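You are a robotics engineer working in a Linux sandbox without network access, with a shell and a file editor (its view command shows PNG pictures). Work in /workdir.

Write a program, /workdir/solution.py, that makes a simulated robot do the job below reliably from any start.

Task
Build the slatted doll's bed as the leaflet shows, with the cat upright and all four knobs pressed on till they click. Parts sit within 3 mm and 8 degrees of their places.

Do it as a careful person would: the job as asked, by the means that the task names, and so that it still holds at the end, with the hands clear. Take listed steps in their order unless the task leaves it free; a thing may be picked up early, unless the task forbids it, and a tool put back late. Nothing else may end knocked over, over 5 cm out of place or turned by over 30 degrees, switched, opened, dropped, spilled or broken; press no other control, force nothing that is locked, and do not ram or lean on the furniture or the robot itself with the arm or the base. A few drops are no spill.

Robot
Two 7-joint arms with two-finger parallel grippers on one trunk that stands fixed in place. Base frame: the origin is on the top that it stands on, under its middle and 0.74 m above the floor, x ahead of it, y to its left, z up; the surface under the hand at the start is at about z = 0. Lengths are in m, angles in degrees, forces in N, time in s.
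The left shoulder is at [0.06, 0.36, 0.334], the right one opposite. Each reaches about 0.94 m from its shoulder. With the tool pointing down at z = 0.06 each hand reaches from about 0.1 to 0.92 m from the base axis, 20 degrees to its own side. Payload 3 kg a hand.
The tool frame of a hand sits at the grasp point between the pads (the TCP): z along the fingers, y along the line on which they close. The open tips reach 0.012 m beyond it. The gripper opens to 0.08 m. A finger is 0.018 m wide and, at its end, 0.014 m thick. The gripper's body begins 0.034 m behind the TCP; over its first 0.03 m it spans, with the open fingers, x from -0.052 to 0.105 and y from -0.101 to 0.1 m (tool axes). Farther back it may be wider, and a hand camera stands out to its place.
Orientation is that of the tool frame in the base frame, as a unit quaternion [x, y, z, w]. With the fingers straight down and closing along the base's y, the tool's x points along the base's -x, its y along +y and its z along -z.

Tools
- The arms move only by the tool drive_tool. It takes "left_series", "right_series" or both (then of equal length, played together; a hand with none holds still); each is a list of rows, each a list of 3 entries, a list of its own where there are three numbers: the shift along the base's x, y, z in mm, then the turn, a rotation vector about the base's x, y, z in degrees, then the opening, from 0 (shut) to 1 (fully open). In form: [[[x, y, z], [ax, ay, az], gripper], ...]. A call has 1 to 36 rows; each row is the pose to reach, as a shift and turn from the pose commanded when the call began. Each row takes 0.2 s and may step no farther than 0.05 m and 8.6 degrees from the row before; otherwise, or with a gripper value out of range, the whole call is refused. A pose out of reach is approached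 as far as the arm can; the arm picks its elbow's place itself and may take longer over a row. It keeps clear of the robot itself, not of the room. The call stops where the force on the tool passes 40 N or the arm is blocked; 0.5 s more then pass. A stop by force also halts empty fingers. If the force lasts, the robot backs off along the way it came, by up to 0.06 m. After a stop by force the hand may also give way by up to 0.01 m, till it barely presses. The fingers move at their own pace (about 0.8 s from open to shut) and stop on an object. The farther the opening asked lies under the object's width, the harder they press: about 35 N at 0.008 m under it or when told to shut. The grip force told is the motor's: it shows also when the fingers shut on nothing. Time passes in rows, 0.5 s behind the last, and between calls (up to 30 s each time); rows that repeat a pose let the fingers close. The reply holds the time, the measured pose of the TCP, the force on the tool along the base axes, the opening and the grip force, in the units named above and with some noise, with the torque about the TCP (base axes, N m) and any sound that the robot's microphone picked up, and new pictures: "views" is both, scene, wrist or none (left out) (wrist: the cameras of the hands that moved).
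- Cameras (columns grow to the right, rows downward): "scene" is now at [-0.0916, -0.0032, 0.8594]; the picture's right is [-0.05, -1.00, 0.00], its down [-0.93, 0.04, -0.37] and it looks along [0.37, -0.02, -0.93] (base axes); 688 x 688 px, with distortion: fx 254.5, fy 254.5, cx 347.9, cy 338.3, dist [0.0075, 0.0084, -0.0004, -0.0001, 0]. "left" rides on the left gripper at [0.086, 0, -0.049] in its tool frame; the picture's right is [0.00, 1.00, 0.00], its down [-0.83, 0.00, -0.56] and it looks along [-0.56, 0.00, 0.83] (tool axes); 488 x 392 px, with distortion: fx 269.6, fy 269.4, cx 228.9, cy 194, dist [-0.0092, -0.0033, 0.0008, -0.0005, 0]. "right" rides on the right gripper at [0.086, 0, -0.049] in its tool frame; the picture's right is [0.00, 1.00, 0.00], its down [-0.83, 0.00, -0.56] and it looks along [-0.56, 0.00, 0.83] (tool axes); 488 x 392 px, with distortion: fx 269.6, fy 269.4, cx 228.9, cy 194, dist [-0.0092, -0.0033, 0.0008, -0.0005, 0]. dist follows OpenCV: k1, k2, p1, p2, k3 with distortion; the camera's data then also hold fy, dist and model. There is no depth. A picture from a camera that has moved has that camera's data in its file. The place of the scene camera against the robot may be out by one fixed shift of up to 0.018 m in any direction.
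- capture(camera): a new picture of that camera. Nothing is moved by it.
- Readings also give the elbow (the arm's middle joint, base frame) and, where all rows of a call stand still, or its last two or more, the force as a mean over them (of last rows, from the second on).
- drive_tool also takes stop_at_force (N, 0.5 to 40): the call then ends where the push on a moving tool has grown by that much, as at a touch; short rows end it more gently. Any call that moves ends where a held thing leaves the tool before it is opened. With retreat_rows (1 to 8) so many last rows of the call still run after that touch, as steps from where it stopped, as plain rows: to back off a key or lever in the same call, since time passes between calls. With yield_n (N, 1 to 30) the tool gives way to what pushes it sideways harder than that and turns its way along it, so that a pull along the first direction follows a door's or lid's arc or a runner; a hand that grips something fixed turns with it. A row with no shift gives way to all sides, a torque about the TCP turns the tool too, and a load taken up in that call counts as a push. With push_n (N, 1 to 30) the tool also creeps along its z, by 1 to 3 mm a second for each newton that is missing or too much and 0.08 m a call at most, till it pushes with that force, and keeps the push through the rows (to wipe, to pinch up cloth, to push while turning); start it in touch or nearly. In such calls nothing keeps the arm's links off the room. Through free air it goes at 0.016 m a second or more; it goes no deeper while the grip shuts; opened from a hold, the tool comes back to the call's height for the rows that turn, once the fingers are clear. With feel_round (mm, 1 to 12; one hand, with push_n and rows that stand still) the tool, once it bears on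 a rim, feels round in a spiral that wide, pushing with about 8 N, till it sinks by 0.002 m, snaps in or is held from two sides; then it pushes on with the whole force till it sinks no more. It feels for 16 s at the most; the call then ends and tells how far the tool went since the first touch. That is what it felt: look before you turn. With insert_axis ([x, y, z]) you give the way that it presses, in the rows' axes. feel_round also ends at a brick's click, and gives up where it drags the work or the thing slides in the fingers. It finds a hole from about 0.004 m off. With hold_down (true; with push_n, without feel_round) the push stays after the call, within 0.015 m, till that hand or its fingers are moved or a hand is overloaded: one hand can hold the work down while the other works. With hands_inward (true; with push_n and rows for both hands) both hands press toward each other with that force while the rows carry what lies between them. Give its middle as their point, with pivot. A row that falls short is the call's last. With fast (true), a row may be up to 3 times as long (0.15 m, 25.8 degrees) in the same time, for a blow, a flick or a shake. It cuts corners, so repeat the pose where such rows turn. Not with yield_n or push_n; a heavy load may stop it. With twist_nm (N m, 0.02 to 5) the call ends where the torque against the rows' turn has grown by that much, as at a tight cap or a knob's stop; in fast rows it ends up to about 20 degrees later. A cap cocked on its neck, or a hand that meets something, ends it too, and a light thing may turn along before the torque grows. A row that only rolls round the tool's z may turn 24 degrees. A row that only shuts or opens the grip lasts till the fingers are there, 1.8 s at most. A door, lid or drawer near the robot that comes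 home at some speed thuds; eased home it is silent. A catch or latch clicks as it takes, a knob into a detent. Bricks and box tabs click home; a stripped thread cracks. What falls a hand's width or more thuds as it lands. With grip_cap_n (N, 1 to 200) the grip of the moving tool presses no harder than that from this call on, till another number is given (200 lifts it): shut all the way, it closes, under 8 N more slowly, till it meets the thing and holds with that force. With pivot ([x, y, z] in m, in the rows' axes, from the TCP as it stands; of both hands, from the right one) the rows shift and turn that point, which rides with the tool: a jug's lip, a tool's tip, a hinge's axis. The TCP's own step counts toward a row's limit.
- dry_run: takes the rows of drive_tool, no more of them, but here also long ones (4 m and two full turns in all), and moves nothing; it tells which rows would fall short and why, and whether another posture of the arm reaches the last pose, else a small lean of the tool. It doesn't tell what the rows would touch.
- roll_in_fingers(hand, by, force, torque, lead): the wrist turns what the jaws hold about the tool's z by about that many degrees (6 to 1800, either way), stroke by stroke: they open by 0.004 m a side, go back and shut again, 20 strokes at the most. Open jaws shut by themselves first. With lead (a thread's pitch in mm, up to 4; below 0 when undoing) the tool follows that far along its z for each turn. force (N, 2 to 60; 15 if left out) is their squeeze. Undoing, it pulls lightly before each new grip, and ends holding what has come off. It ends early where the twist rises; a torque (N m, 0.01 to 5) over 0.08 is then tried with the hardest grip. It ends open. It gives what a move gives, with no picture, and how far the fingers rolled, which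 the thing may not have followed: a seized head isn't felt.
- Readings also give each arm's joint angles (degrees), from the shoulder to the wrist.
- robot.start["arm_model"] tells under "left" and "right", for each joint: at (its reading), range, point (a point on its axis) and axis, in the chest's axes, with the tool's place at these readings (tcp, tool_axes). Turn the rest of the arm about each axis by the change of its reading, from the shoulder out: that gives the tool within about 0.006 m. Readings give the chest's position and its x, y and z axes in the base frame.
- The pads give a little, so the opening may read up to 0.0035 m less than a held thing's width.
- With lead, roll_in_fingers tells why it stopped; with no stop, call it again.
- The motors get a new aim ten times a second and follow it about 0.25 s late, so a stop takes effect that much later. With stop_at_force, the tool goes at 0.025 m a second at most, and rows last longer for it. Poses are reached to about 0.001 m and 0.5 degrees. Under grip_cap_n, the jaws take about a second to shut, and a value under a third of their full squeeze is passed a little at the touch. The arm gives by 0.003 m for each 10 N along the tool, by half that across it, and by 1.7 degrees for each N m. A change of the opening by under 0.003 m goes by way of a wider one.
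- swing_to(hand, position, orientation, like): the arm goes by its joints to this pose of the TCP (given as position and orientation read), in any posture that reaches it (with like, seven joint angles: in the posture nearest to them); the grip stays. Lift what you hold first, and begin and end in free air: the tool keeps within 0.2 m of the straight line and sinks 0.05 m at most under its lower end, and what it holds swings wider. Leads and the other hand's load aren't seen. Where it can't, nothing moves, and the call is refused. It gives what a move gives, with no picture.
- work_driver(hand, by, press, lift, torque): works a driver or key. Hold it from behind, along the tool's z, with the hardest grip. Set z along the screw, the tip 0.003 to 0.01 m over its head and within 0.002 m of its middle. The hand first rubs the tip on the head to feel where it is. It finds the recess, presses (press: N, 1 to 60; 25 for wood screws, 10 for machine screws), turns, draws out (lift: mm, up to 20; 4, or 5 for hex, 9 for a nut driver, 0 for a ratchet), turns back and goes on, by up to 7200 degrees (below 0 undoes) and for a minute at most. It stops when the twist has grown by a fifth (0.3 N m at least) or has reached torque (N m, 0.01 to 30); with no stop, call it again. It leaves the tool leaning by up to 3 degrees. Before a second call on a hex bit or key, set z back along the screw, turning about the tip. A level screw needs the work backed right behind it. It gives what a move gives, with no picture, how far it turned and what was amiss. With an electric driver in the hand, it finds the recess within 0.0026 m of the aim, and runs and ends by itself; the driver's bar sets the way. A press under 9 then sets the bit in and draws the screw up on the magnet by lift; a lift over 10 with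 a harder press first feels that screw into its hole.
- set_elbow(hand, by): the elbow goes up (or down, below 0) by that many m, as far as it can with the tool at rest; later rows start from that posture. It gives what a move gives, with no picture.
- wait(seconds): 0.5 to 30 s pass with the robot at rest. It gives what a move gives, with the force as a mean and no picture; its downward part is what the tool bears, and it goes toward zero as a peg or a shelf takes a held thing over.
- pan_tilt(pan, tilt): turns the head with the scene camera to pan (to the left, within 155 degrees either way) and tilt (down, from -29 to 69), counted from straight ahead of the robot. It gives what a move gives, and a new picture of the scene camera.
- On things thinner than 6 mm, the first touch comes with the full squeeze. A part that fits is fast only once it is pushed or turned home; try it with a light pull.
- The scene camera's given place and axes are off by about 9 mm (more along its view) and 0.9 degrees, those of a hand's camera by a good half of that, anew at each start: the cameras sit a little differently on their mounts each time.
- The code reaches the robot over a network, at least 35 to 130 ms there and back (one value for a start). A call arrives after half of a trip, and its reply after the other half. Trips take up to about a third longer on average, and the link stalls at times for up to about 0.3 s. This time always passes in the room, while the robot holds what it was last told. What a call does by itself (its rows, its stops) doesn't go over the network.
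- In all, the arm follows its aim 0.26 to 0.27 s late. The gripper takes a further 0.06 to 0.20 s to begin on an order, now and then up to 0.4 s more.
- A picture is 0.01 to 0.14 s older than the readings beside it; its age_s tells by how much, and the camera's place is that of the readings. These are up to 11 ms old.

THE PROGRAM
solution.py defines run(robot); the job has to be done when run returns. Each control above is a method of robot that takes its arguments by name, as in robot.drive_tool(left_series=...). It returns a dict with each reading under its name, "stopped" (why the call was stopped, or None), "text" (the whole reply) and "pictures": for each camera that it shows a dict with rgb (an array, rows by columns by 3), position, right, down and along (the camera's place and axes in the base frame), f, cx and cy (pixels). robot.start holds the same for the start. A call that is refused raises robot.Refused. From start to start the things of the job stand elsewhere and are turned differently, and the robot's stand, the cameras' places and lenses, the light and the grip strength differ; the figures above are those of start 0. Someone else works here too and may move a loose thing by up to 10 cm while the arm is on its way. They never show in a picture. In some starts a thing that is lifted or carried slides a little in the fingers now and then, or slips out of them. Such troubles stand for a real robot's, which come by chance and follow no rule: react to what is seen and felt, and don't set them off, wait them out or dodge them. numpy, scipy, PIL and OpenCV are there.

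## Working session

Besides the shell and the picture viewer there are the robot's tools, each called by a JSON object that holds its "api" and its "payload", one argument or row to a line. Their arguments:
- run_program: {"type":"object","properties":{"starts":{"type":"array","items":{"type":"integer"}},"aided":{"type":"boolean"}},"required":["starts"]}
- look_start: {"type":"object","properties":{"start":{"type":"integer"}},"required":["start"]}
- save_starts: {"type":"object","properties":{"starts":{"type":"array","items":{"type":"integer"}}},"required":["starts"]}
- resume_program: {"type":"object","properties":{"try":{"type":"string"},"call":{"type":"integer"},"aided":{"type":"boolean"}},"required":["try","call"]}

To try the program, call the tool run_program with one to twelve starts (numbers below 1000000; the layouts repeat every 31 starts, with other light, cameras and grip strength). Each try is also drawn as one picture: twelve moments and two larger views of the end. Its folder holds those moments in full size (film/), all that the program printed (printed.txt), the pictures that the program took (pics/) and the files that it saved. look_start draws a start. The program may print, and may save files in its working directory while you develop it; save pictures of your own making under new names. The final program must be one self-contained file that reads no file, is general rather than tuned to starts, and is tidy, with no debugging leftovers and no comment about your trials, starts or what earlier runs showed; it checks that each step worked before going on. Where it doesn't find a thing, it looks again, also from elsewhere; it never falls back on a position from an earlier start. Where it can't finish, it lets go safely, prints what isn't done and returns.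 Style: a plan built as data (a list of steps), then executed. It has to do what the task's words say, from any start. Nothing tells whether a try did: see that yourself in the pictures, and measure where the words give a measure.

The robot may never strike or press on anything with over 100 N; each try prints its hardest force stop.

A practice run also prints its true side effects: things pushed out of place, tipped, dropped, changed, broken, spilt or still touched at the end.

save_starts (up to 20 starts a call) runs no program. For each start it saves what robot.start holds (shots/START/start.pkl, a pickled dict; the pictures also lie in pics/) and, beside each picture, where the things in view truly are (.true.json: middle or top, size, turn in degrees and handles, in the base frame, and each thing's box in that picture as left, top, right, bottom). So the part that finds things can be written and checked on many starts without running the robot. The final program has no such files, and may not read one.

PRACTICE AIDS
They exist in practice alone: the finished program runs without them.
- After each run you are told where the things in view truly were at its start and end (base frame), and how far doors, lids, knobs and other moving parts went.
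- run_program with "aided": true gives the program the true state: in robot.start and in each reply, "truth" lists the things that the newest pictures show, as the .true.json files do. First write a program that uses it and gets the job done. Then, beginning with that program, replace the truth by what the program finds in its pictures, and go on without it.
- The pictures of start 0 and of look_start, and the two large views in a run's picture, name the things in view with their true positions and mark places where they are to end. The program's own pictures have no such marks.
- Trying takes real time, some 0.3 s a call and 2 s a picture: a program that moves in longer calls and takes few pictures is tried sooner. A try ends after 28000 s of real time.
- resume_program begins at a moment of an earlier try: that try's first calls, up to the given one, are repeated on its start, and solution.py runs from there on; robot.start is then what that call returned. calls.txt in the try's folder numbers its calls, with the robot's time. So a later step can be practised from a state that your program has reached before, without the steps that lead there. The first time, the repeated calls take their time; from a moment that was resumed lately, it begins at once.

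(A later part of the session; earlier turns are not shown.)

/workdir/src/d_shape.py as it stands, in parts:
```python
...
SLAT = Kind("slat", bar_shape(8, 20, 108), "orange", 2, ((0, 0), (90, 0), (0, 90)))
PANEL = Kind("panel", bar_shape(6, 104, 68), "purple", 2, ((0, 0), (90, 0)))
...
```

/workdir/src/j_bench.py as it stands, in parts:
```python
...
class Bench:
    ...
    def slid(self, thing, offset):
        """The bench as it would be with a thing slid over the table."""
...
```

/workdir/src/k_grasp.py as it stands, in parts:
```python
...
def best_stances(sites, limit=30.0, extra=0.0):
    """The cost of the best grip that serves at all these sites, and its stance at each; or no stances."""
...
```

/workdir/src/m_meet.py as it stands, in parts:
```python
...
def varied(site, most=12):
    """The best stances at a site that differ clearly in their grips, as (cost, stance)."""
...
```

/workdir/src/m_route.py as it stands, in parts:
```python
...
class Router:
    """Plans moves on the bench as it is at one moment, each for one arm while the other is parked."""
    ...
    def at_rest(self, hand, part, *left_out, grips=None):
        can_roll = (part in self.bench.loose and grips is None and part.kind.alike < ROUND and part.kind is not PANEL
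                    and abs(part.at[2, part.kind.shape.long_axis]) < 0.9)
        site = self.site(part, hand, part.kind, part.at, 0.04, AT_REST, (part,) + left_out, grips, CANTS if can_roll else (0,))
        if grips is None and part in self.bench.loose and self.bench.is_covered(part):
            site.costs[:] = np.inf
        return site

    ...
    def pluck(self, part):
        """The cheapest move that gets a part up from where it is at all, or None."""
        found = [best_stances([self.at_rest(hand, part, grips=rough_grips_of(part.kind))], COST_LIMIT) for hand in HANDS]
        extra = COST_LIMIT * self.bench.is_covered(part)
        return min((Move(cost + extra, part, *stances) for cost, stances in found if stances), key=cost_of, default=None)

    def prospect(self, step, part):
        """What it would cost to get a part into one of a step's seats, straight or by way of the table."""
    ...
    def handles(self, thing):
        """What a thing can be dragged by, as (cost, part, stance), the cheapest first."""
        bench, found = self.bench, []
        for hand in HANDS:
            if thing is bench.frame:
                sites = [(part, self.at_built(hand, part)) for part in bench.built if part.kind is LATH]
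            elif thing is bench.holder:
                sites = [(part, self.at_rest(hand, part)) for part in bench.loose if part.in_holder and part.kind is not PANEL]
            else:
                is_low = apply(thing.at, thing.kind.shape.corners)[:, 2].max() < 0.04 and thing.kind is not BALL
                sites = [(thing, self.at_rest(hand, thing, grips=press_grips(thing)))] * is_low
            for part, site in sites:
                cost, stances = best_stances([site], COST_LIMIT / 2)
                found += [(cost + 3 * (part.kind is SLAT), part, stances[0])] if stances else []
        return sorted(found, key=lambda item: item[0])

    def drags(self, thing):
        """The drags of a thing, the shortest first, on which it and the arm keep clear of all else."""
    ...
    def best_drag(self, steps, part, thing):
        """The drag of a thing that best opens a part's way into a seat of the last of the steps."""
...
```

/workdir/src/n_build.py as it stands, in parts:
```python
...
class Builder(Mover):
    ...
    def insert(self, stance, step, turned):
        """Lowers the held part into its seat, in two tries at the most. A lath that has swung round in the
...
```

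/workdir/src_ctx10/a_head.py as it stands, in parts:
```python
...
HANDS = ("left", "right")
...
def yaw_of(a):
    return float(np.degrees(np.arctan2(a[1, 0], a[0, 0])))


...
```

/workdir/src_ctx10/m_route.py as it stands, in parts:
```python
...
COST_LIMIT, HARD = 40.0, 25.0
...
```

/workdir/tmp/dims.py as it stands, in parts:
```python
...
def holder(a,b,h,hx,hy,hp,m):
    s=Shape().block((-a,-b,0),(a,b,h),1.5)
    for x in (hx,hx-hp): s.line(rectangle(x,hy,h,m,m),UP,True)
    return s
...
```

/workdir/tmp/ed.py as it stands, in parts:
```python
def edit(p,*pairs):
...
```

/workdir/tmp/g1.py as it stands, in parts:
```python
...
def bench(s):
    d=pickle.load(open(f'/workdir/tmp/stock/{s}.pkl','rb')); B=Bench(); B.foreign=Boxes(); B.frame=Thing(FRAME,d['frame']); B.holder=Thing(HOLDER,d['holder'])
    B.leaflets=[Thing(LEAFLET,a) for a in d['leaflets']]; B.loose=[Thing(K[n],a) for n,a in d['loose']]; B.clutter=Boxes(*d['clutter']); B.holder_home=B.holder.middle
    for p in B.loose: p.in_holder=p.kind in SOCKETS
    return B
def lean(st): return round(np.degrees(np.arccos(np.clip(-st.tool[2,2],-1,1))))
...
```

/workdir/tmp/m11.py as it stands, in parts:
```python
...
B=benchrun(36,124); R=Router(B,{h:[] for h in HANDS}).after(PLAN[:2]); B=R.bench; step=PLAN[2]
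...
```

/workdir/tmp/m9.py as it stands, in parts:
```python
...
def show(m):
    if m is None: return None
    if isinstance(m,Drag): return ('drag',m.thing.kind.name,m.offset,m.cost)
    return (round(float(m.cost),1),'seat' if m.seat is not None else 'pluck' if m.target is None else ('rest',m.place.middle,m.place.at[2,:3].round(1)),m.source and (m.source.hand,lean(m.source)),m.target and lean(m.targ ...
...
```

```bash
cd /workdir; cat src/n_build.py
```

```text
# ---------------------------------------------------------------- taking parts up and building them in

DOWNWARD = np.array([0.0, 0.0, -1.0])
IN_HAND_SPREAD = (0.002, 0.002, 0.002, 0.03, 0.03, 0.03)
MOST_MOVES, MOST_FAILURES = 36, 12


class Joint:
    """How a part goes into its place, by heights above it (given in mm): at which it can first touch, under which it
    is safe to let go, and under which it surely is in."""

    def __init__(self, depth, safe, sure, clicks=False):
        self.depth, self.safe, self.sure, self.clicks = depth * MM, safe * MM, sure * MM, clicks


SOCKET = Joint(12, 7, 4)


class Misplaced(Trouble):
    """Something near a point is not as it was last seen."""

    def __init__(self, words, point):
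        super().__init__(words)
        self.point = point


def squared(at, grip):
    """A part's pose in the tool's axes after the pads have centred it and turned it square to them."""
    closing = at[:3, :3] @ grip[:3, 1]
    pad = apply(at @ grip, PAD_MIDDLE)
    square = Rotation.align_vectors([(0, 1, 0)], [closing])[0].as_matrix()
    return shift(pad[0], 0, pad[2]) @ pose(axes=square) @ shift(*-pad) @ at


class Builder(Mover):
    """Carries out the moves that the router plans."""

    def __init__(self, robot):
        super().__init__(robot)
        self.banned, self.active = {hand: [] for hand in HANDS}, HANDS[0]
        self.alarms, self.to_press, self.plainness = [], [], 0.0

    def router(self):
        return Router(self.bench, self.banned)

    @contextlib.contextmanager
    def trying(self, stance):
        """A stance that the arm doesn't get to is not planned again."""
        self.active = self.active if self.held[self.active] else stance.hand
        try:
            yield
        except Unreached:
            self.banned[stance.hand].append(stance.tool)
            raise

    def go_above(self, stance):
        self.park(OTHER[stance.hand])
        self.travel(stance.hand, stance.above, shift(z=stance.rise) @ stance.tool)

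    def locate(self, view, part):
        """Fixes a part's pose from one picture, and tells whether that shows it well enough. Where the part was
        missed once and found again, a poor picture raises no second alarm."""
        blockers = self.bench.known(part)
        at, score = part.followed([view], blockers, 0.005)
        painted, shown = paint_share([view], part.kind, at, blockers)
        note(" seen %.2f p%.2f s%.1f" % (score, painted, shown), (at - part.at)[:2, 3].round(4) / MM, end="")  #DEV
        is_new = all(np.linalg.norm(part.middle - spot) > 0.004 for spot in self.alarms)
        if score < 0.33 and shown > 0.35 and (painted < 0.5 or score < 0.2) and is_new:
            self.alarms.append(part.middle)
            self.bench.miss(part)
            raise Misplaced(f"a {part.kind.name} is not where it was", part.middle)
        part.at = at if score > 0.36 else part.at
        return score > 0.36

    def aim_at(self, part, stance):
        """Looks at a part from the side and from above, and gives the tool's pose for gripping it."""
        hand, closing = stance.hand, stance.tool[:3, 1]
        across, hold = unit(np.cross(closing, UP)), inverse(part.at) @ stance.tool
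        azimuth = np.degrees(np.arctan2(closing[1], closing[0]))
        side = self.look(hand, part.middle, 0.11 + 0.7 * part.kind.shape.radius, (azimuth, azimuth + 180), 30.0)
        is_sided = side and self.locate(side, part)
        from_side = part.at
        self.go_above(stance)
        self.locate(self.rig.view(hand), part)
        if is_sided:
            part.at = shift(*across * (across @ (from_side - part.at)[:3, 3])) @ part.at
        return part.at @ hold

    def back_off(self, stance, level):
        """Opens the jaws, and draws the hand up from the level at which it grips."""
        rig, hand = self.rig, stance.hand
        rig.set_jaws(hand, stance.opening)
        rig.slide(hand, (0, 0, level + stance.rise - rig.tool(hand)[2, 3]))

    def grip(self, part, stance, slack=0.0):
        """Goes down to a part, loose or built in, and shuts the jaws on it; they may close by a slack more than
        its width lets expect. Gives the level of the tool."""
        rig, bench, hand = self.rig, self.bench, stance.hand
        if not 0 <= rig.jaws[hand] - stance.opening < 0.001:
            rig.set_jaws(hand, stance.opening)
        if part in bench.built:
            hold = inverse(bench.frame.at) @ stance.tool
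            self.go_above(stance)
            self.sight(stance)
            tool = bench.frame.at @ hold
        else:
            tool = self.aim_at(part, stance)
        rig.place_tool(hand, shift(z=stance.rise) @ tool)
        stopped = rig.slide(hand, tool[:3, 3] - rig.tool(hand)[:3, 3], 0.005, stop_at_force=8)
        if apart(rig.tool(hand), tool)[0] > 0.003:
            self.banned[hand].append(tool)
            self.back_off(stance, tool[2, 3])
            raise Misplaced(f"the hand did not get down to a {part.kind.name} ({stopped})", tool[:3, 3])
        rig.set_jaws(hand, 0)
        note(" w%.1f" % ((rig.width(hand) - stance.width) / MM), stopped or "", end="")  #DEV
        if not -0.0036 - slack < rig.width(hand) - stance.width < stance.excess + 0.002:
            self.back_off(stance, tool[2, 3])
            raise Misplaced(f"the fingers did not close on a {part.kind.name}", tool[:3, 3])
        return tool[2, 3]

    def take(self, move):
        """Grips a loose part and lifts it; out of its socket only if the holder doesn't come along."""
        rig, part, stance, is_rough = self.rig, move.part, move.source, move.target is None
        hand, alike = stance.hand, inverse(part.at) @ stance.at
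        level = self.grip(part, stance, is_rough * stance.width / 2)
        held = Thing(part.kind, squared(inverse(rig.tool(hand)) @ part.at @ alike, stance.grip))
        held.origin, held.is_askew = part, is_rough or rig.width(hand) > stance.width + 0.0005
        if part.in_holder:
            rig.rows(hand, np.outer(np.minimum(np.arange(1, 11), 6), (0, 0, 0.0026)))
            note(" Fz", rig.force(hand)[2], end="")  #DEV
            if rig.force(hand)[2] < -2.2:
                rig.slide(hand, (0, 0, level - rig.tool(hand)[2, 3]), 0.002, stop_at_force=8)
                self.back_off(stance, level)
                raise Misplaced(f"a {part.kind.name} sticks in the holder", self.bench.holder.middle)
        self.bench.loose.remove(part)
        self.held[hand], rig.holding[hand] = held, rig.width(hand)
        self.plainness = self.shows_in_hand(hand, rig.view(hand))
        rig.slide(hand, (0, 0, level + stance.rise - rig.tool(hand)[2, 3]))

    def shows_in_hand(self, hand, view):
        """How plainly the hand's own camera shows its part where it should be."""
        held = self.held[hand]
        return follow_freely([view], held.kind, view.tool @ held.at, Boxes(), IN_HAND_SPREAD, 1.0)[1]

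    def hand_over(self, giving, taking):
        """Passes the held part to the other hand, in free air."""
        rig, giver, taker = self.rig, giving.hand, taking.hand
        self.park(taker)
        rig.set_jaws(taker, taking.opening)
        with self.trying(giving):
            self.travel(giver, giving.above, giving.tool @ shift(z=-giving.rise))
            rig.slide(giver, giving.rise * giving.tool[:3, 2])
        at = rig.tool(giver) @ self.held[giver].at @ inverse(giving.at) @ taking.at
        tool = at @ taking.grip
        with self.trying(taking):
            self.travel(taker, taking.above, tool @ shift(z=-taking.rise))
        rig.slide(taker, tool[:3, 3] - rig.tool(taker)[:3, 3], 0.005, stop_at_force=5)
        if apart(rig.tool(taker), tool)[0] < 0.003:
            rig.set_jaws(taker, 0)
        note(" pass", ((rig.tool(taker) - tool)[:3, 3] / MM).round(1), "w%.1f" % ((rig.width(taker) - taking.width) / MM), rig.force(taker), end="")  #DEV
        is_taken = -0.0036 < rig.width(taker) - taking.width < 0.002
        leaving = giving if is_taken else taking
        if is_taken:
            held, self.held[giver] = self.held[giver], None
            held.at = squared(inverse(rig.tool(taker)) @ at, taking.grip)
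            self.held[taker], rig.holding[taker], self.active = held, rig.width(taker), taker
        rig.set_jaws(leaving.hand, leaving.opening)
        rig.slide(leaving.hand, -leaving.rise * leaving.tool[:3, 2])
        if not is_taken:
            self.held[giver].is_askew = True
            raise Trouble(f"the {taker} hand did not get hold of a {self.held[giver].kind.name}")
        self.plainness = self.shows_in_hand(taker, rig.view(taker))

    def drag(self, move):
        """Slides a thing over the table, and looks where it has got to."""
        rig, stance, hand = self.rig, move.stance, move.stance.hand
        if move.handle is move.thing:
            stance.opening = 0.0
            rig.set_jaws(hand, 0)
            tool = self.aim_at(move.thing, stance)
            rig.place_tool(hand, shift(z=0.012) @ tool)
            rig.slide(hand, DOWNWARD * 0.016, 0.001, stop_at_force=2)
            note(" press", ((rig.tool(hand) - tool)[:3, 3] / MM).round(1), end="")  #DEV
            level, options = tool[2, 3], dict(push_n=3, insert_axis=DOWNWARD.tolist())
        else:
            level, options = self.grip(move.handle, stance), dict(stop_at_force=15)
        start = rig.tool(hand)
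        stopped = rig.slide(hand, move.offset, 0.003, **options)
        offset = (rig.tool(hand) - start)[:3, 3] * [1, 1, 0]
        note(" slid", (offset / MM).round(1), rig.force(hand), stopped, end="")  #DEV
        self.back_off(stance, level)
        self.bench = self.bench.slid(move.thing, offset)
        self.review(hand, move.thing.middle + offset)

    def measure_frame(self, hand, view):
        """Fixes the frame's pose from a picture, and tells whether that shows it about where it was."""
        bench = self.bench
        at, score = track_frame([view], bench.frame.at, bench.known(bench.frame) + self.load(hand).moved(view.tool))
        note(" | frame %.2f" % score, ((at - bench.frame.at)[:2, 3] / MM).round(1), round(apart(at, bench.frame.at)[1], 2), end="")  #DEV
        bench.frame.at = at if score > 0.55 else bench.frame.at
        return score > 0.55

    def sight(self, stance):
        """Measures the frame from where the hand hovers over it, or else from farther off. Gives the first picture."""
        hand, frame, view = stance.hand, self.bench.frame, self.rig.view(stance.hand)
        if not self.measure_frame(hand, view):
            other = self.look(hand, apply(frame.at, (0, 0, FRAME_TOP * MM)), 0.22, (0, 90, 180, 270), 20.0)
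            if not (other and self.measure_frame(hand, other)):
                raise Misplaced("the frame is not where it was", frame.middle)
            self.go_above(stance)
        return view

    def press(self, hand, forces):
        """Presses down, ever harder, till a knob clicks."""
        for force in forces:
            if not self.rig.has_clicked():
                self.rig.slide(hand, DOWNWARD * 0.008, 0.001, stop_at_force=force)
                note(" press", force, (self.rig.tool(hand)[:3, 3] / MM).round(1), end="")  #DEV

    def lower(self, hand, goal, joint):
        """Lowers the held part into a joint, feeling for the way in where it lands beside it. Tells whether it
        went in; if not, it is lifted again. Its height reads too high if it has slid in the fingers."""
        rig, held = self.rig, self.held[hand]

        def height():
            return 0.0 if rig.has_clicked() else (rig.tool(hand) @ held.at)[2, 3] - goal[2, 3]

        self.heed_pops()
        rig.place_tool(hand, shift(z=joint.depth + 0.008) @ goal @ inverse(held.at))
        rig.slide(hand, DOWNWARD * (height() + 0.006), 0.001, stop_at_force=4)
        note(" >", ((rig.tool(hand) @ held.at - goal)[:3, 3] / MM).round(1), end="")  #DEV
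        for reach, limit in ((3, joint.sure), (5, joint.safe)):
            if height() > limit:
                t = rig.reading["t"]  #DEV
                rig.rows(hand, np.zeros((3, 3)), push_n=4, feel_round=reach, insert_axis=DOWNWARD.tolist())
                note(" feel", round(rig.reading["t"] - t), ((rig.tool(hand) @ held.at - goal)[:3, 3] / MM).round(1), end="")  #DEV
        if joint.clicks and height() < joint.safe:
            self.press(hand, (8, 14))
        note("", rig.sounds or "", end="")  #DEV
        if -0.005 < height() < joint.safe:
            return True
        rig.slide(hand, (0, 0, max(joint.depth + HOVER - height(), HOVER)), 0.004)
        return False

    def insert(self, stance, step, turned):
        """Lowers the held part into its seat, in two tries at the most. A lath that has swung round in the
        fingers would feel as if it were in, so the picture has to show it in place."""
        hand = stance.hand
        for _ in range(2):
            view = self.sight(stance)
            note(" hand %.2f/%.2f" % (self.shows_in_hand(hand, view), self.plainness), end="")  #DEV
            if step.kind is LATH and self.shows_in_hand(hand, view) < min(0.42, 0.6 * self.plainness):
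                break
            if self.lower(hand, self.bench.frame.at @ turned, step.joint):
                return
        self.held[hand].is_askew = True
        raise Trouble(f"a {step.kind.name} would not go in")

    def heed_pops(self):
        """A pop tells that some knob has come off its click: all that are on are then to be pressed again."""
        if "pop" in self.rig.sounds:
            self.to_press = [part for part in self.bench.built if part.kind in (BALL, CAP)]
        self.rig.sounds.clear()

    def press_anew(self, knob, stance, forces):
        """Grips a knob that sits on its dowel, and presses it. Tells whether it clicked."""
        level = self.grip(knob, stance)
        self.press(stance.hand, forces)
        self.back_off(stance, level)
        return self.rig.has_clicked()

    def let_go(self, stance, at):
        """Opens the jaws on a part that rests at a pose, and draws the hand up clear of it."""
        rig, hand = self.rig, stance.hand
        top = apply(at, self.held[hand].kind.shape.corners)[:, 2].max()
        self.held[hand] = None
        rig.set_jaws(hand, stance.opening)
        rig.slide(hand, (0, 0, max(0.02, top + 0.032 - rig.tool(hand)[2, 3])))

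    def set_down(self, move):
        """Puts the held part back into the holder, or lowers it till it touches the table."""
        rig, stance, hand = self.rig, move.target, move.target.hand
        held = self.held[hand]
        self.go_above(stance)
        if not move.place.in_holder:
            rig.slide(hand, DOWNWARD * (stance.rise - 0.012), stop_at_force=8)
            rig.slide(hand, DOWNWARD * 0.018, 0.001, stop_at_force=3)
            note(" down", ((rig.tool(hand) @ held.at - stance.at)[:3, 3] / MM).round(1), end="")  #DEV
        elif not self.lower(hand, stance.at, SOCKET):
            held.origin.in_holder = False
            raise Trouble(f"a {held.kind.name} would not go back into the holder")
        self.let_go(stance, stance.at)
        self.bench.loose.append(move.place)
        if held.is_askew:
            self.review(hand, move.place.middle)

    def deliver(self, move, step):
        """Takes the held part to where a move ends. A knob that doesn't click counts as loose till it does."""
        bench, stance = self.bench, move.target
        if move.seat is None:
            return self.set_down(move)
        turned = inverse(bench.frame.at) @ stance.at
        self.go_above(stance)
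        self.insert(stance, step, turned)
        self.let_go(stance, bench.frame.at @ turned)
        if step.joint.clicks and not self.rig.has_clicked():
            self.heed_pops()
            bench.loose.append(Thing(step.kind, stance.at))
            if not self.press_anew(bench.loose[-1], stance, (8, 14)):
                raise Trouble(f"a {step.kind.name} has not clicked on")
            bench.loose.pop()
        self.heed_pops()
        bench.built.append(Thing(step.kind, move.seat))
        if not step.joint.clicks:
            self.check(step)

    def choose(self, steps):
        """The next move for the first of the steps that are left."""
        router, step, held = self.router(), steps[0], self.held[self.active]
        parts = self.bench.parts(step.kind)
        if held:
            is_wanted = held.kind is step.kind and not held.is_askew
            move = router.onward(self.active, held, self.rig.width(self.active), step if is_wanted else None)
        elif parts:
            move = router.rescue(steps) or router.next_move(step)
        else:
            raise Misplaced(f"a {step.kind.name} is nowhere to be seen", self.bench.frame.middle)
        if move is None:
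            self.banned = {hand: [] for hand in HANDS}
            if held:
                raise Trouble(f"there is no place to put a {held.kind.name} down")
            raise Misplaced(f"no hand can bring a {step.kind.name} to its seat", (parts + [self.bench.frame])[0].middle)
        return move

    def advance(self, steps):
        """Makes one move for the first of the steps that are left."""
        if self.to_press and not self.held[self.active]:
            stance = self.router().hold_on(self.to_press[0])
            if not stance:
                raise Trouble("no hand can press a knob again")
            note("\nPRESS", stance.hand[0], round(self.rig.reading["t"]), end="")  #DEV
            with self.trying(stance):
                self.press_anew(self.to_press[0], stance, (8,))
            note("", self.rig.sounds, end="")  #DEV
            self.to_press.pop(0)
            return self.heed_pops()
        move = self.choose(steps)
        if isinstance(move, Drag):
            note("\nDRAG", move.thing.kind.name, (move.offset / MM).round(), move.handle.kind.name, move.stance.hand[0], round(self.rig.reading["t"]), "c%.1f" % move.cost, end="")  #DEV
            with self.trying(move.stance):
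                return self.drag(move)
        note("\n" + move.part.kind.name, "pluck" if move.target is None else "rest" if move.seat is None else (move.seat[:2, 3] / MM).round(), *["OVER"] * bool(move.meeting), (move.target or move.source).hand[0], round(self.rig.reading["t"]), "c%.1f" % move.cost, end="")  #DEV
        if move.source:
            with self.trying(move.source):
                self.take(move)
        if move.target and not (move.seat is not None and self.held[self.active].is_askew):
            if move.meeting:
                self.hand_over(*move.meeting)
            with self.trying(move.target):
                self.deliver(move, steps[0])

    def check(self, step):
        """Looks whether a step's parts sit in their seats. One that doesn't counts as loose again, or as lacking."""
        bench, views = self.bench, []
        doubtful = [part for part in bench.built if part.kind is step.kind]
        for aside in (0, 50, -50):
            sides = [(yaw_of(bench.frame.at) + aside, yaw_of(bench.frame.at) + aside + 180)]
            middles = [apply(bench.frame.at, part.middle) for part in doubtful]
            for view in self.look_round(self.active, np.mean(middles, 0), 0.2, sides, 45.0) if doubtful else ():
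                at, score = track_frame([view], bench.frame.at, bench.known(bench.frame))
                note("\n CHECK frame %.2f" % score, end="")  #DEV
                bench.frame.at = at if score > 0.55 else bench.frame.at
                fits = [bench.fit_at_seat([view], part, SEATED_SPREAD) for part in doubtful]
                doubtful = [part for part, (_, score, off) in zip(doubtful, fits) if score < 0.5 or off > LEVEL_TOLERANCE]
                views.append(view)
        for part in doubtful if len(views) > 1 else ():
            at, score, off = bench.fit_at_seat(views, part, FREE_SPREAD)
            painted, shown = paint_share(views, part.kind, bench.frame.at @ part.at, bench.known(part))
            note(" ALL painted %.2f" % painted, end="")  #DEV
            if score > LIKELY and off > LEVEL_TOLERANCE:
                bench.built.remove(part)
                bench.loose.append(Thing(part.kind, at))
            elif score <= LIKELY and painted < 0.5 < shown:
                bench.built.remove(part)
        if step.kind is PANEL and bench.built[-1].kind is PANEL:
            part, at = bench.built[-1], bench.frame.at @ bench.built[-1].at
            note(" ears %.2f" % ears_on_top(views, at, bench.known(part)), end="")  #DEV
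            if ears_on_top(views, at, bench.known(part)) < -0.2:
                bench.loose.append(Thing(PANEL, at @ PANEL.shape.rolled(180)))
                doubtful = [bench.built.pop()]
        if any(part not in bench.built for part in doubtful):
            raise Misplaced(f"a {step.kind.name} is not in its seat", bench.frame.middle)

    def carry_out(self, steps):
        """Does the first of the steps that are left, trying again after whatever goes wrong on the way."""
        moves, failures = 0, 0
        while self.bench.open_seats(steps[0]) or self.to_press:
            moves += 1
            if moves > MOST_MOVES:
                raise Trouble(f"no way was found to {steps[0].name}")
            try:
                self.advance(steps)
            except Trouble as trouble:
                note("\n !", repr(trouble), self.rig.reading["t"], self.rig.tool(self.active)[:3, 3].round(3))  #DEV
                failures += 1
                if failures > MOST_FAILURES:
                    raise
                self.recover(trouble)

    def recover(self, trouble):
        """Finds out how things stand after a trouble."""
        hand = self.active
        if isinstance(trouble, Dropped):
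            self.held[hand] = None
            self.rig.set_jaws(hand, max(0.04, self.rig.jaws[hand]))
            self.review(hand, self.rig.tool(hand)[:3, 3])
        elif isinstance(trouble, Misplaced):
            try:
                self.review(hand, trouble.point)
            except Dropped as drop:
                self.recover(drop)

    def stand_clear(self):
        """Puts down what is still held, and takes both hands away from the work."""
        rig, hand = self.rig, self.active
        with contextlib.suppress(Trouble):
            move = self.held[hand] and self.router().onward(hand, self.held[hand], rig.width(hand), None)
            if move:
                self.set_down(move)
        with contextlib.suppress(Trouble):
            if rig.holding[hand]:
                rig.slide(hand, DOWNWARD * rig.tool(hand)[2, 3], 0.004, stop_at_force=3)
                rig.set_jaws(hand, rig.width(hand) + 0.012)
                rig.slide(hand, (0, 0, 0.06))
        self.held[hand] = None
        for hand in (hand, OTHER[hand]):
            with contextlib.suppress(Trouble):
                self.park(hand)
```

```bash
cd /workdir; cat src/l_eyes.py src/g_rig.py; cat tmp/m11.py tmp/m12.py tmp/g1.py tmp/m6.py
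```

```text
# ---------------------------------------------------------------- moving about and looking

SURVEY = {"left": ((0.37, 0.1, 0, 15), (0.37, 0.4, 0, 15), (0.37, 0.7, 0, 15),
                   (0.28, 0.85, 180, 22), (0.28, 0.55, 180, 22), (0.28, 0.25, 180, 22)),
          "right": ((0.37, -0.5, 0, 15), (0.37, -0.2, 0, 15),
                    (0.28, -0.05, 180, 22), (0.28, -0.35, 180, 22), (0.28, -0.62, 180, 22))}


class Mover:
    """Takes the arms about among what is known, one at a time, and looks at things."""

    def __init__(self, robot):
        self.rig, self.bench = Rig(robot), Bench()
        self.held, self.random = self.bench.held, np.random.default_rng(0)

    def load(self, hand):
        return self.held[hand].boxes if self.held[hand] else Boxes()

    def arm(self, hand):
        other = OTHER[hand]
        return Arm(hand, self.bench.obstacles(), self.rig.boxes(other) + self.load(other).moved(self.rig.tool(other)),
                   self.rig.width(hand), self.load(hand))

    def lone_arm(self, hand):
        """The arm as it will stand once the other is parked."""
        return Arm(hand, self.bench.obstacles(), parked_boxes(OTHER[hand]), self.rig.width(hand), self.load(hand))

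    def is_parked(self, hand):
        return np.abs(self.rig.joints(hand) - PARKED).max() < 8

    def travel(self, hand, joints, tool=None):
        """Goes to a posture on a free way; where the robot refuses one way, or gets no nearer on it, on another."""
        rig, setbacks = self.rig, 0
        tool = tool_pose(hand, joints) if tool is None else tool

        def way_left():
            distance, angle = apart(rig.tool(hand), tool)
            return max(distance, 0.003 * angle)

        least = way_left()
        while setbacks < 5:
            way = self.arm(hand).way(rig.joints(hand), joints, self.random, setbacks % 2)
            if way is None:
                break
            with contextlib.suppress(Refusal):
                if all(rig.swing(hand, posture) for posture in way[:-1]):
                    rig.swing(hand, joints, tool)
            if way_left() < 0.006:
                return
            note(" short%.0f" % (way_left() / MM), end="")  #DEV
            setbacks += way_left() > least - 0.01
            least = min(least, way_left())
        raise Unreached(f"there is no free way for the {hand} arm")

    def park(self, hand):
        if not self.is_parked(hand):
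            self.travel(hand, PARKED)

    def look(self, hand, target, distance, azimuths, lean=15.0):
        """A picture of a point from about such a place, or from the next best that the arm gets to; or None."""
        arm, options = self.lone_arm(hand), []
        for azimuth, turned, leaned, farther in itertools.product(
                np.atleast_1d(azimuths), (0, 25, -25, 50, -50), (0, 12, -12, 25, -25), (0, 0.05, 0.11)):
            tool = camera_pose(target, distance + farther, azimuth + turned, lean + leaned)
            options.append((abs(turned) / 15 + abs(leaned) / 10 + farther / 0.03, tool))
        costs, tools = (np.array(values) for values in zip(*options))
        free = (np.minimum(*arm.hand_room(tools)) > 0.018) & (from_shoulder(OTHER[hand], tools) > CROWDED)
        blockers = arm.foreign + PEDESTALS + self.bench.known()[gaps(self.bench.known(), Boxes(shift(*target), (0, 0, 0))) > 0.004]
        ranked = []
        for cost, tool in sorted(zip(costs[free], tools[free]), key=lambda item: item[0]):
            if len(ranked) >= 4 and cost > sorted(item[0] for item in ranked)[1]:
                break
            joints, effort = arm.posture(tool, limit=7.0)
            if joints is not None and not hidden(np.array([target]), (tool @ MOUNT)[:3, 3], blockers)[0]:
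                ranked.append((cost + effort + np.abs(joints - self.rig.joints(hand)).max() / 90, joints))
        for _, joints in sorted(ranked, key=lambda item: item[0])[:4]:
            with contextlib.suppress(Unreached):
                self.park(OTHER[hand])
                self.travel(hand, joints)
                view = self.rig.view(hand)
                view.body += self.load(hand).moved(view.tool)
                return view
            note(" nolook", end="")  #DEV
        return None

    def look_round(self, hand, target, distance, azimuths, lean):
        """Pictures of a point from these sides: by this hand, or by the other where it can't get there."""
        views = {azimuth: self.look(hand, target, distance, azimuth, lean) for azimuth in azimuths}
        views = [view or self.look(OTHER[hand], target, distance, azimuth, lean) for azimuth, view in views.items()]
        return [view for view in views if view]

    def look_over(self):
        """Pictures of the whole table."""
        views = [self.look(hand, (x, y, 0), 0.42 / np.cos(np.radians(lean)), azimuth, lean)
                 for hand in HANDS for x, y, azimuth, lean in SURVEY[hand]]
        return [view for view in views if view]

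    def survey(self):
        """Looks the whole table over, calibrates both cameras on the frame, and takes stock of the parts."""
        rig, bench = self.rig, self.bench
        for hand in HANDS:
            rig.slide(hand, (0, 0, max(0.001, 0.37 - rig.tool(hand)[2, 3])), 0.04)
        views = self.look_over()
        found = find(views, FRAME, Boxes(), least=0.2)
        if not found:
            raise Trouble("the frame is nowhere to be seen")
        frame = calibrate(views, found[0][1], Boxes())[0]
        middle = apply(frame, (0, 0, FRAME_TOP * MM))
        close = [self.look(hand, middle, distance, azimuth, lean) for hand in HANDS[::-1]
                 for azimuth, distance, lean in ((0, 0.25, 12), (90, 0.21, 28), (180, 0.25, 12), (270, 0.21, 28))]
        views += [view for view in close if view]
        frame = calibrate(views, frame, Boxes())[0]
        frame = max((track_frame(views[-6:], at, Boxes()) for at in (frame, frame @ turn("z", 180))),
                    key=lambda found: found[1])[0]
        frame, agreement = calibrate(views, frame, Boxes())
        note("calibrated", round(agreement, 2), sum(view is not None for view in close), rig.reading["t"])  #DEV
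        bench.frame = Thing(FRAME, frame)
        bench.take_stock(views)
        if not bench.is_complete():
            note("lacking", {k.name: bench.lacking(k) for k in KIT if bench.lacking(k)})  #DEV
            self.review(HANDS[0], bench.frame.middle)

    def inspect(self, hand, point, distance):
        """Looks at the surroundings of a point from all sides, and brings what is known of them up to date."""
        bench, target = self.bench, np.append(np.clip(point[:2], *WHOLE_TABLE), 0.025)
        aside, nearer = self.random.uniform(-25, 25), self.random.uniform(0.7, 0.9)
        views = (self.look_round(hand, target, distance, (180, 0), 15.0)
                 + self.look_round(hand, target, nearer * distance, np.add(aside, (-45, 45, 135, -135)), 35.0))
        region = np.clip(target[:2] + np.array([[-0.75], [0.75]]) * distance, *WHOLE_TABLE)
        bench.update(views, region)
        for step in PLAN:
            bench.find_seated(views, step)
        for kind in KIT if views else ():
            bench.find_fallen(views, kind, region)
        bench.sort_clutter()

    def review(self, hand, point):
        """Inspects a place. While parts are lacking it looks again: over the whole table, then closely where parts
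        were missed, at the frame and the holder, and at what it took for clutter."""
        bench = self.bench
        self.inspect(hand, point, 0.32)
        if not bench.is_complete():
            note("  whole table")  #DEV
            views = self.look_over()
            bench.update(views, WHOLE_TABLE)
            for kind in KIT:
                bench.find_loose(views, kind)
            bench.sort_clutter()
        patches = sorted(bench.clutter.where[:, :3, 3], key=lambda patch: np.linalg.norm(patch - point))[:3]
        for spot in [thing.middle for thing in bench.missed[-2:] + [bench.frame, bench.holder] if thing] + patches:
            if not bench.is_complete():
                self.inspect(hand, spot, 0.26)


# ---------------------------------------------------------------- driving the robot

class Dropped(Trouble):
    """What a hand held has left it."""


class Unreached(Trouble):
    """An arm did not get to a pose."""


class Refusal(Unreached):
    """The robot would not carry out a call."""


class Rig:
    """The robot's calls, with the last readings and what each hand holds."""

    def __init__(self, robot):
        self.robot, self.reading = robot, robot.start
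        self.jaws = {hand: min(self.width(hand), 0.08) for hand in HANDS}
        self.holding, self.sounds = dict.fromkeys(HANDS), []
        self.cameras = {hand: Camera() for hand in HANDS}

    def tool(self, hand):
        return pose(self.reading[f"{hand}_position"], Rotation.from_quat(self.reading[f"{hand}_orientation"]).as_matrix())

    def joints(self, hand):
        return np.array(self.reading[f"{hand}_joint angles"], float)

    def width(self, hand):
        return float(self.reading[f"{hand}_grip_width"])

    def force(self, hand):
        return np.array(self.reading[f"{hand}_ft_force"], float)

    def boxes(self, hand):
        return arm_boxes(hand, self.joints(hand)) + hand_boxes(self.width(hand)).moved(self.tool(hand))

    def has_clicked(self):
        """Whether a knob has clicked home since the sounds were cleared, and no knob has popped off after that."""
        return [sound for sound in ["pop"] + self.sounds if sound != "thud"][-1] != "pop"

    def ask(self, name, **arguments):
        try:
            return getattr(self.robot, name)(**arguments)
        except self.robot.Refused as refusal:
            raise Refusal(f"{name} was refused: {refusal}") from None

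    def call(self, name, **arguments):
        """Makes a call that moves the robot; tells why it was stopped, if it was."""
        self.reading = self.ask(name, **arguments)
        for line in self.reading["text"].splitlines():
            self.sounds += re.findall(r"snap|click|pop|thud", line) if line.startswith("heard") else []
        for hand, width in self.holding.items():
            if width is not None and self.width(hand) < width - max(0.003, 0.25 * width):
                self.holding[hand] = None
                raise Dropped(hand)
        return self.reading["stopped"]

    def view(self, hand):
        body = MAST + PEDESTALS + self.boxes(OTHER[hand]) + finger_boxes(self.width(hand)).moved(self.tool(hand))
        return View(self.robot.capture(camera=hand)["pictures"][hand], self.cameras[hand], self.tool(hand), body)

    def swing_to(self, hand, tool, like):
        stopped = self.call("swing_to", hand=hand, position=tool[:3, 3].tolist(),
                            orientation=Rotation.from_matrix(tool[:3, :3]).as_quat().tolist(), like=like.tolist())
        if stopped or apart(self.tool(hand), tool)[0] > 0.006:
            raise Unreached(f"the {hand} arm did not get there ({stopped})")

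    def swing(self, hand, joints, tool=None):
        """Turns all joints evenly, in pieces short enough for the tool to go nearly straight. Close to the robot's
        body swings are refused: there it goes on by rows, in which the arm picks its own posture, and gives False."""
        rows = np.linspace(self.joints(hand), joints, 17)
        tools = link_poses(hand, rows)[:, 6]
        tools[-1] = tools[-1] if tool is None else tool
        for end in (16, 8, 4, 2):
            points = tools[:end + 1, :3, 3]
            bow = np.linalg.norm(points - np.linspace(points[0], points[-1], end + 1), axis=1).max()
            if bow < 0.12 and points[:, 2].min() > min(points[0, 2], points[-1, 2]) - 0.03:
                try:
                    self.swing_to(hand, tools[end], rows[end])
                    return end == 16 or self.swing(hand, joints, tool)
                except Refusal:
                    if np.abs(rows[end] - rows[0]).max() < 40:
                        break
        if not any(self.lead(hand, tools[2:end + 1:2]) for end in (16, 8, 4)):
            raise Refusal(f"the {hand} arm can't go that way")
        return False

    def lead(self, hand, tools, pace=0.025):
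        """Leads the tool through poses by rows, if a dry run finds them all in reach. Tells whether it did."""
        way = [self.tool(hand)]
        for tool in tools:
            distance, angle = apart(way[-1], tool)
            count = int(max(distance / pace, angle / 6)) + 1
            way += [between(way[-1], tool, k / count) for k in range(1, count + 1)]
        shifts, turns = zip(*(difference(way[0], tool) for tool in way[1:] + way[-1:]))
        if len(way) > 36 or np.linalg.norm(turns, axis=1).max() > 170:
            return False
        if "fall short" in self.ask("dry_run", **self.series(hand, shifts, turns))["text"]:
            return False
        note(" lead", end="")  #DEV
        stopped = self.rows(hand, shifts, turns)
        if apart(self.tool(hand), way[-1])[0] > 0.006:
            raise Unreached(f"the {hand} arm did not get there ({stopped})")
        return True

    def place_tool(self, hand, tool):
        """Goes to a pose close by: by a swing, which ends more exactly, or else by rows."""
        try:
            self.swing_to(hand, tool, self.joints(hand))
        except Refusal:
            if not self.lead(hand, [tool], 0.01):
                raise

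    def series(self, hand, shifts, turns):
        return {f"{hand}_series": [[(np.asarray(step) / MM).tolist(), np.asarray(spin, float).tolist(), self.jaws[hand] / 0.08]
                                   for step, spin in zip(shifts, turns)]}

    def rows(self, hand, shifts, turns=None, **options):
        """Plays shifts (m) and turns (degrees) from the pose at hand; tells why they were stopped, if they were."""
        turns = np.zeros((len(shifts), 3)) if turns is None else turns
        return self.call("drive_tool", **self.series(hand, shifts, turns), **options)

    def slide(self, hand, offset, pace=0.012, **options):
        """Goes straight by an offset, at a pace in m per row."""
        count = int(np.clip(np.ceil(np.linalg.norm(offset) / pace), 1, 35))
        return self.rows(hand, np.outer(np.minimum(np.arange(1, count + 2) / count, 1), offset), **options)

    def set_jaws(self, hand, opening):
        self.jaws[hand] = float(np.clip(opening, 0, 0.08))
        if opening > 0:
            self.holding[hand] = None
        self.rows(hand, np.zeros((1, 3)))
from m9 import *
B=benchrun(36,124); R=Router(B,{h:[] for h in HANDS}).after(PLAN[:2]); B=R.bench; step=PLAN[2]
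B.loose=[p for p in B.loose if p.kind is not SLAT]; B.built=B.built+[Thing(SLAT,s) for s in step.seats[1:]]
rest=SLAT.rests[2]; c=shift(*-apply(rest,SLAT.shape.middle)[:2])@rest
p=Thing(SLAT,shift(.37,.222)@turn('z',93)@c); B.loose.append(p); R=Router(B,R.banned)
print([ (t.kind.name,round(gaps(p.boxes,t.boxes,.2).min(),4)) for t in [B.frame,B.holder]+B.loose[:-1] if gaps(p.boxes,t.boxes,.2).min()<.1])
print('pluck',show(R.pluck(p)),'handles',[(h[0],h[2].hand,lean(h[2])) for h in R.handles(p)])
print([(d.offset,d.cost) for d in R.drags(p)])
t=time.time(); print(show(R.next_move(step)),time.time()-t)
exec(open('m11.py').read().split("print('pluck'")[0])
print(p.at)
bench=B; thing=p; riders=[p]
others, load = bench.obstacles(*riders), bench.known(*(o for o in bench.things() if o not in riders))
print(len(load)); around=others+MAST+PEDESTALS; print(gaps(load,around))
for ang in (0,20,180,340):
  offset=apply(turn('z',ang),(.05,0,0)); way=np.array([shift(*offset*s) for s in np.linspace(0,1,7)])
  print(ang,gaps(load.moved(way),around))
  for cost,h,st in R.handles(p):
    arm=Arm(st.hand,others,parked_boxes(OTHER[st.hand]),st.opening); print('  ',st.hand,arm.hand_room(way@st.tool)[0])
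print([(d.offset,round(d.cost)) for d in R.drags(B.frame)][:12])
for off in ((0,-.06,0),(0,-.1,0),(0,-.15,0)):
    b=B.slid(B.frame,np.array(off)); r=Router(b,R.banned); q=b.loose[-1]; print(off,r.prospect(step,q),show(r.pluck(q)),[best_stances([r.at_rest(h,q)],40)[0] for h in HANDS])
import sys,glob,pickle,time
exec(''.join(open(f).read() for f in sorted(glob.glob('/workdir/src/[a-z]_*.py'))))
np.set_printoptions(precision=1,suppress=True,linewidth=170)
K={k.name:k for k in KIT}
def bench(s):
    d=pickle.load(open(f'/workdir/tmp/stock/{s}.pkl','rb')); B=Bench(); B.foreign=Boxes(); B.frame=Thing(FRAME,d['frame']); B.holder=Thing(HOLDER,d['holder'])
    B.leaflets=[Thing(LEAFLET,a) for a in d['leaflets']]; B.loose=[Thing(K[n],a) for n,a in d['loose']]; B.clutter=Boxes(*d['clutter']); B.holder_home=B.holder.middle
    for p in B.loose: p.in_holder=p.kind in SOCKETS
    return B
def lean(st): return round(np.degrees(np.arccos(np.clip(-st.tool[2,2],-1,1))))
def router(s): return Router(bench(s),{h:[] for h in HANDS})
from g1 import *
from lg import rundir
def benchrun(run,s):
    d=pickle.load(open(rundir(run,s)+'/stock.pkl','rb')); B=Bench(); B.foreign=Boxes(); B.frame=Thing(FRAME,d['frame']); B.holder=Thing(HOLDER,d['holder'])
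    B.leaflets=[Thing(LEAFLET,a) for a in d['leaflets']]; B.loose=[Thing(K[n],a) for n,a in d['loose']]; B.clutter=Boxes(*d['clutter']); B.holder_home=B.holder.middle
    for p in B.loose: p.in_holder=p.kind in SOCKETS
    return B
if __name__=='__main__':
  for s,off in ((30,(0,0,0)),(3109,(.015,-.026,0))):
    B=benchrun(29,s); B=B.slid(B.holder,np.array(off)); R=Router(B,{h:[] for h in HANDS}).after(PLAN[:5]); p=R.bench.parts(PANEL)[0]
    c,st=best_stances([R.at_rest('right',p),R.at_seat('right',PLAN[5],PLAN[5].seats[0])],40)
    print(s,c,[(x.above.round(),lean(x)) for x in st])
    load=PANEL.shape.boxes.moved(inverse(st[0].grip))
    A=Arm('right',R.bench.obstacles(p),parked_boxes('left'),.006,load)
    for x in st:
        L=A.ladder(x.above); print(' room',round(A.room(x.above)*1e3,1),[(tool_pose('right',q)[:3,3].round(2).tolist(),q.round().tolist()) for q in L[::3]+L[-1:]],len(L))
    t=time.time(); w=A.way(st[0].above,st[1].above,np.random.default_rng(0)); print(w and len(w),time.time()-t)
```

```bash
cd /workdir; python - <<'E'
import sys; sys.path.insert(0,'tmp'); from ed import edit
edit('m_route.py',('''                cost, stances = best_stances([site], COST_LIMIT / 2)
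                found += [(cost + 3 * (part.kind is SLAT), part, stances[0])] if stances else []
''','''                found += [(cost + 3 * (part.kind is SLAT), part, stance) for cost, stance in varied(site, 6 if part is thing else 1)]
'''))
E
cd tmp; time python m11.py; cat m9.py m10.py
```

```text
[('frame', np.float64(0.0176)), ('holder', np.float64(0.0055)), ('panel', np.float64(0.0554))]
pluck None handles [(10.960956864476032, 'right', 30), (11.942997807551922, 'left', 30)]
[]
None 84.75868701934814
from m6 import *
np.set_printoptions(precision=3,suppress=True,linewidth=200)
def show(m):
    if m is None: return None
    if isinstance(m,Drag): return ('drag',m.thing.kind.name,m.offset,m.cost)
    return (round(float(m.cost),1),'seat' if m.seat is not None else 'pluck' if m.target is None else ('rest',m.place.middle,m.place.at[2,:3].round(1)),m.source and (m.source.hand,lean(m.source)),m.target and lean(m.target))
if __name__=='__main__':
  B=benchrun(34,9330); R=Router(B,{h:[] for h in HANDS}).after(PLAN[:2]); B=R.bench; step=PLAN[2]
  B.loose=[p for p in B.loose if p.kind is not SLAT]
  built=B.built
  for k in (0,1):
   B.built=built+[Thing(SLAT,s) for i,s in enumerate(step.seats) if i!=k]
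   for name,rest in (('edge',SLAT.rests[2]),('flat',SLAT.rests[1])):
    for xy in ((.33,-.16),):
     for yaw in (0,90):
        c=shift(*-apply(rest,SLAT.shape.middle)[:2])@rest
        p=Thing(SLAT,shift(*xy)@turn('z',yaw)@c); B.loose.append(p); R=Router(B,R.banned)
        t=time.time()
        print(k,name,yaw,'room',gaps(p.boxes,B.obstacles(p)).min().round(3),'straight',show(R.straight(step,p,step.seats[k:k+1])),'relay',show(R.relay(step,p,R)),'next',show(R.next_move(step)),round(time.time()-t))
        B.loose.remove(p)
from m9 import *
rnd=np.random.default_rng(int(sys.argv[1]))
cases=[(2,1),(2,2),(3,1),(3,2),(5,1),(6,2),(8,2),(8,1),(7,1),(0,1),(1,1)]
for s in map(int,sys.argv[1:]):
  for n,r in cases:
    R=router(s).after(PLAN[:n]); B=R.bench; step=PLAN[n]; kind=step.kind
    k=rnd.integers(len(step.seats))
    B.loose=[p for p in B.loose if p.kind is not kind]; B.built=B.built+[Thing(kind,x) for i,x in enumerate(step.seats) if i!=k]
    rest=kind.rests[r]; c=shift(*-apply(rest,kind.shape.middle)[:2])@rest
    for _ in range(999):
        p=Thing(kind,shift(rnd.uniform(.2,.5),rnd.uniform(-.3,.4))@turn('z',rnd.uniform(0,360))@c)
        if gaps(p.boxes,B.obstacles()+PEDESTALS+MAST).min()>0.02: break
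    B.loose.append(p); R=Router(B,R.banned); t=time.time(); m=R.next_move(step)
    print(s,kind.name,r,p.middle,show(m),round(time.time()-t))
    if getattr(m,'meeting',None):
        a,b=m.meeting; print('    ',a.hand,a.grip[:3,3]*1e3,b.grip[:3,3]*1e3,a.above.round(),b.above.round(),a.tool[:3,3],a.tool[:3,2].round(1),b.tool[:3,2].round(1))
real	1m27.246s
user	1m24.325s
sys	0m3.087s
```

```bash
cd /workdir; python - <<'E'
import sys; sys.path.insert(0,'tmp'); from ed import edit
edit('m_route.py',('''                found += [(cost + 3 * (part.kind is SLAT), part, stance) for cost, stance in varied(site, 6 if part is thing else 1)]
''','''                cost, stances = best_stances([site], COST_LIMIT / 2)
                found += [(cost + 3 * (part.kind in (SLAT, PANEL)), part, stances[0])] if stances else []
'''),('for part in bench.loose if part.in_holder and part.kind is not PANEL]','for part in bench.loose if part.in_holder]'))
E
cd tmp; cat > m13.py <<'E'
exec(open('m11.py').read().split("print('pluck'")[0])
print([(h[0],h[1].kind.name,h[2].hand,lean(h[2])) for h in R.handles(B.holder)])
print([(d.offset,round(d.cost)) for d in R.drags(B.holder)])
t=time.time(); print(show(R.best_drag([step],p,B.holder)),time.time()-t)
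print(B.holder.middle,B.holder_home,B.frame.middle,yaw_of(B.frame.at),yaw_of(B.holder.at))
for o1 in ((0,.04,0),(0,.02,0)):
 for o2 in ((0,0,0),(0,-.06,0),(0,-.15,0)):
    b=B.slid(B.holder,np.array(o1)); b=b.slid(b.frame,np.array(o2)); r=Router(b,R.banned); q=b.loose[-1]; print(o1,o2,r.prospect(step,q),show(r.pluck(q)),[best_stances([r.at_rest(h,q)],40)[0] for h in HANDS],[(round(h[0]),h[2].hand,lean(h[2])) for h in r.handles(q)])
E
time python m13.py
```

```text
[('frame', np.float64(0.0176)), ('holder', np.float64(0.0055)), ('panel', np.float64(0.0554))]
[(3.47622414093905, 'panel', 'right', 15), (16.876312840693327, 'panel', 'left', 30)]
[(array([0.019, 0.007, 0.   ]), 5), (array([0.015, 0.013, 0.   ]), 8), (array([0.01 , 0.017, 0.   ]), 10), (array([0.003, 0.02 , 0.   ]), 11), (array([-0.003,  0.02 ,  0.   ]), 12), (array([-0.01 ,  0.017,  0.   ]), 11), (array([-0.015,  0.013,  0.   ]), 9), (array([-0.019,  0.007,  0.   ]), 7), (array([-0.02,  0.  ,  0.  ]), 4), (array([0.023, 0.019, 0.   ]), 8), (array([0.015, 0.026, 0.   ]), 10), (array([0.005, 0.03 , 0.   ]), 11), (array([-0.005,  0.03 ,  0.   ]), 12), (array([-0.015,  0.026,  0.   ]), 11), (array([-0.023,  0.019,  0.   ]), 9), (array([0.021, 0.036, 0.   ]), 10), (array([0.007, 0.04 , 0.   ]), 11), (array([-0.007,  0.04 ,  0.   ]), 12), (array([-0.02 ,  0.036,  0.   ]), 11)]
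('drag', 'holder', array([-0.023,  0.019,  0.   ]), np.float64(35.54057147063537)) 25.599105834960938
[0.352 0.333 0.009] [0.352 0.333 0.009] [0.315 0.071 0.025] -93.31256930306952 -85.18392990286924
(0, 0.04, 0) (0, 0, 0) 32.32012923788518 (2.3, 'pluck', ('left', 30), None) [2.3047601916261202, 2.3265956782369765] [(11, 'right', 30), (12, 'left', 30)]
(0, 0.04, 0) (0, -0.06, 0) 31.082400536024345 (1.1, 'pluck', ('right', 15), None) [1.0805507216086996, 1.0733863071488958] [(3, 'right', 0), (5, 'left', 0)]
(0, 0.04, 0) (0, -0.15, 0) 22.79551381774538 (0.0, 'pluck', ('right', 0), None) [0.0011343956262964414, 0.00043967389490153457] [(3, 'right', 0), (5, 'left', 0)]
(0, 0.02, 0) (0, 0, 0) 32.40231462477705 (2.4, 'pluck', ('left', 30), None) [2.3869455785179907, 2.408781065128847] [(11, 'right', 30), (12, 'left', 30)]
(0, 0.02, 0) (0, -0.06, 0) 31.1004696211916 (1.1, 'pluck', ('right', 15), None) [1.0986198067759556, 1.0914553923161519] [(3, 'right', 0), (5, 'left', 0)]
(0, 0.02, 0) (0, -0.15, 0) 22.79551381774538 (0.3, 'pluck', ('right', 0), None) [0.25113439562629647, 0.2504448642837762] [(3, 'right', 0), (5, 'left', 0)]
real	0m34.545s
user	0m33.594s
sys	0m1.144s
```

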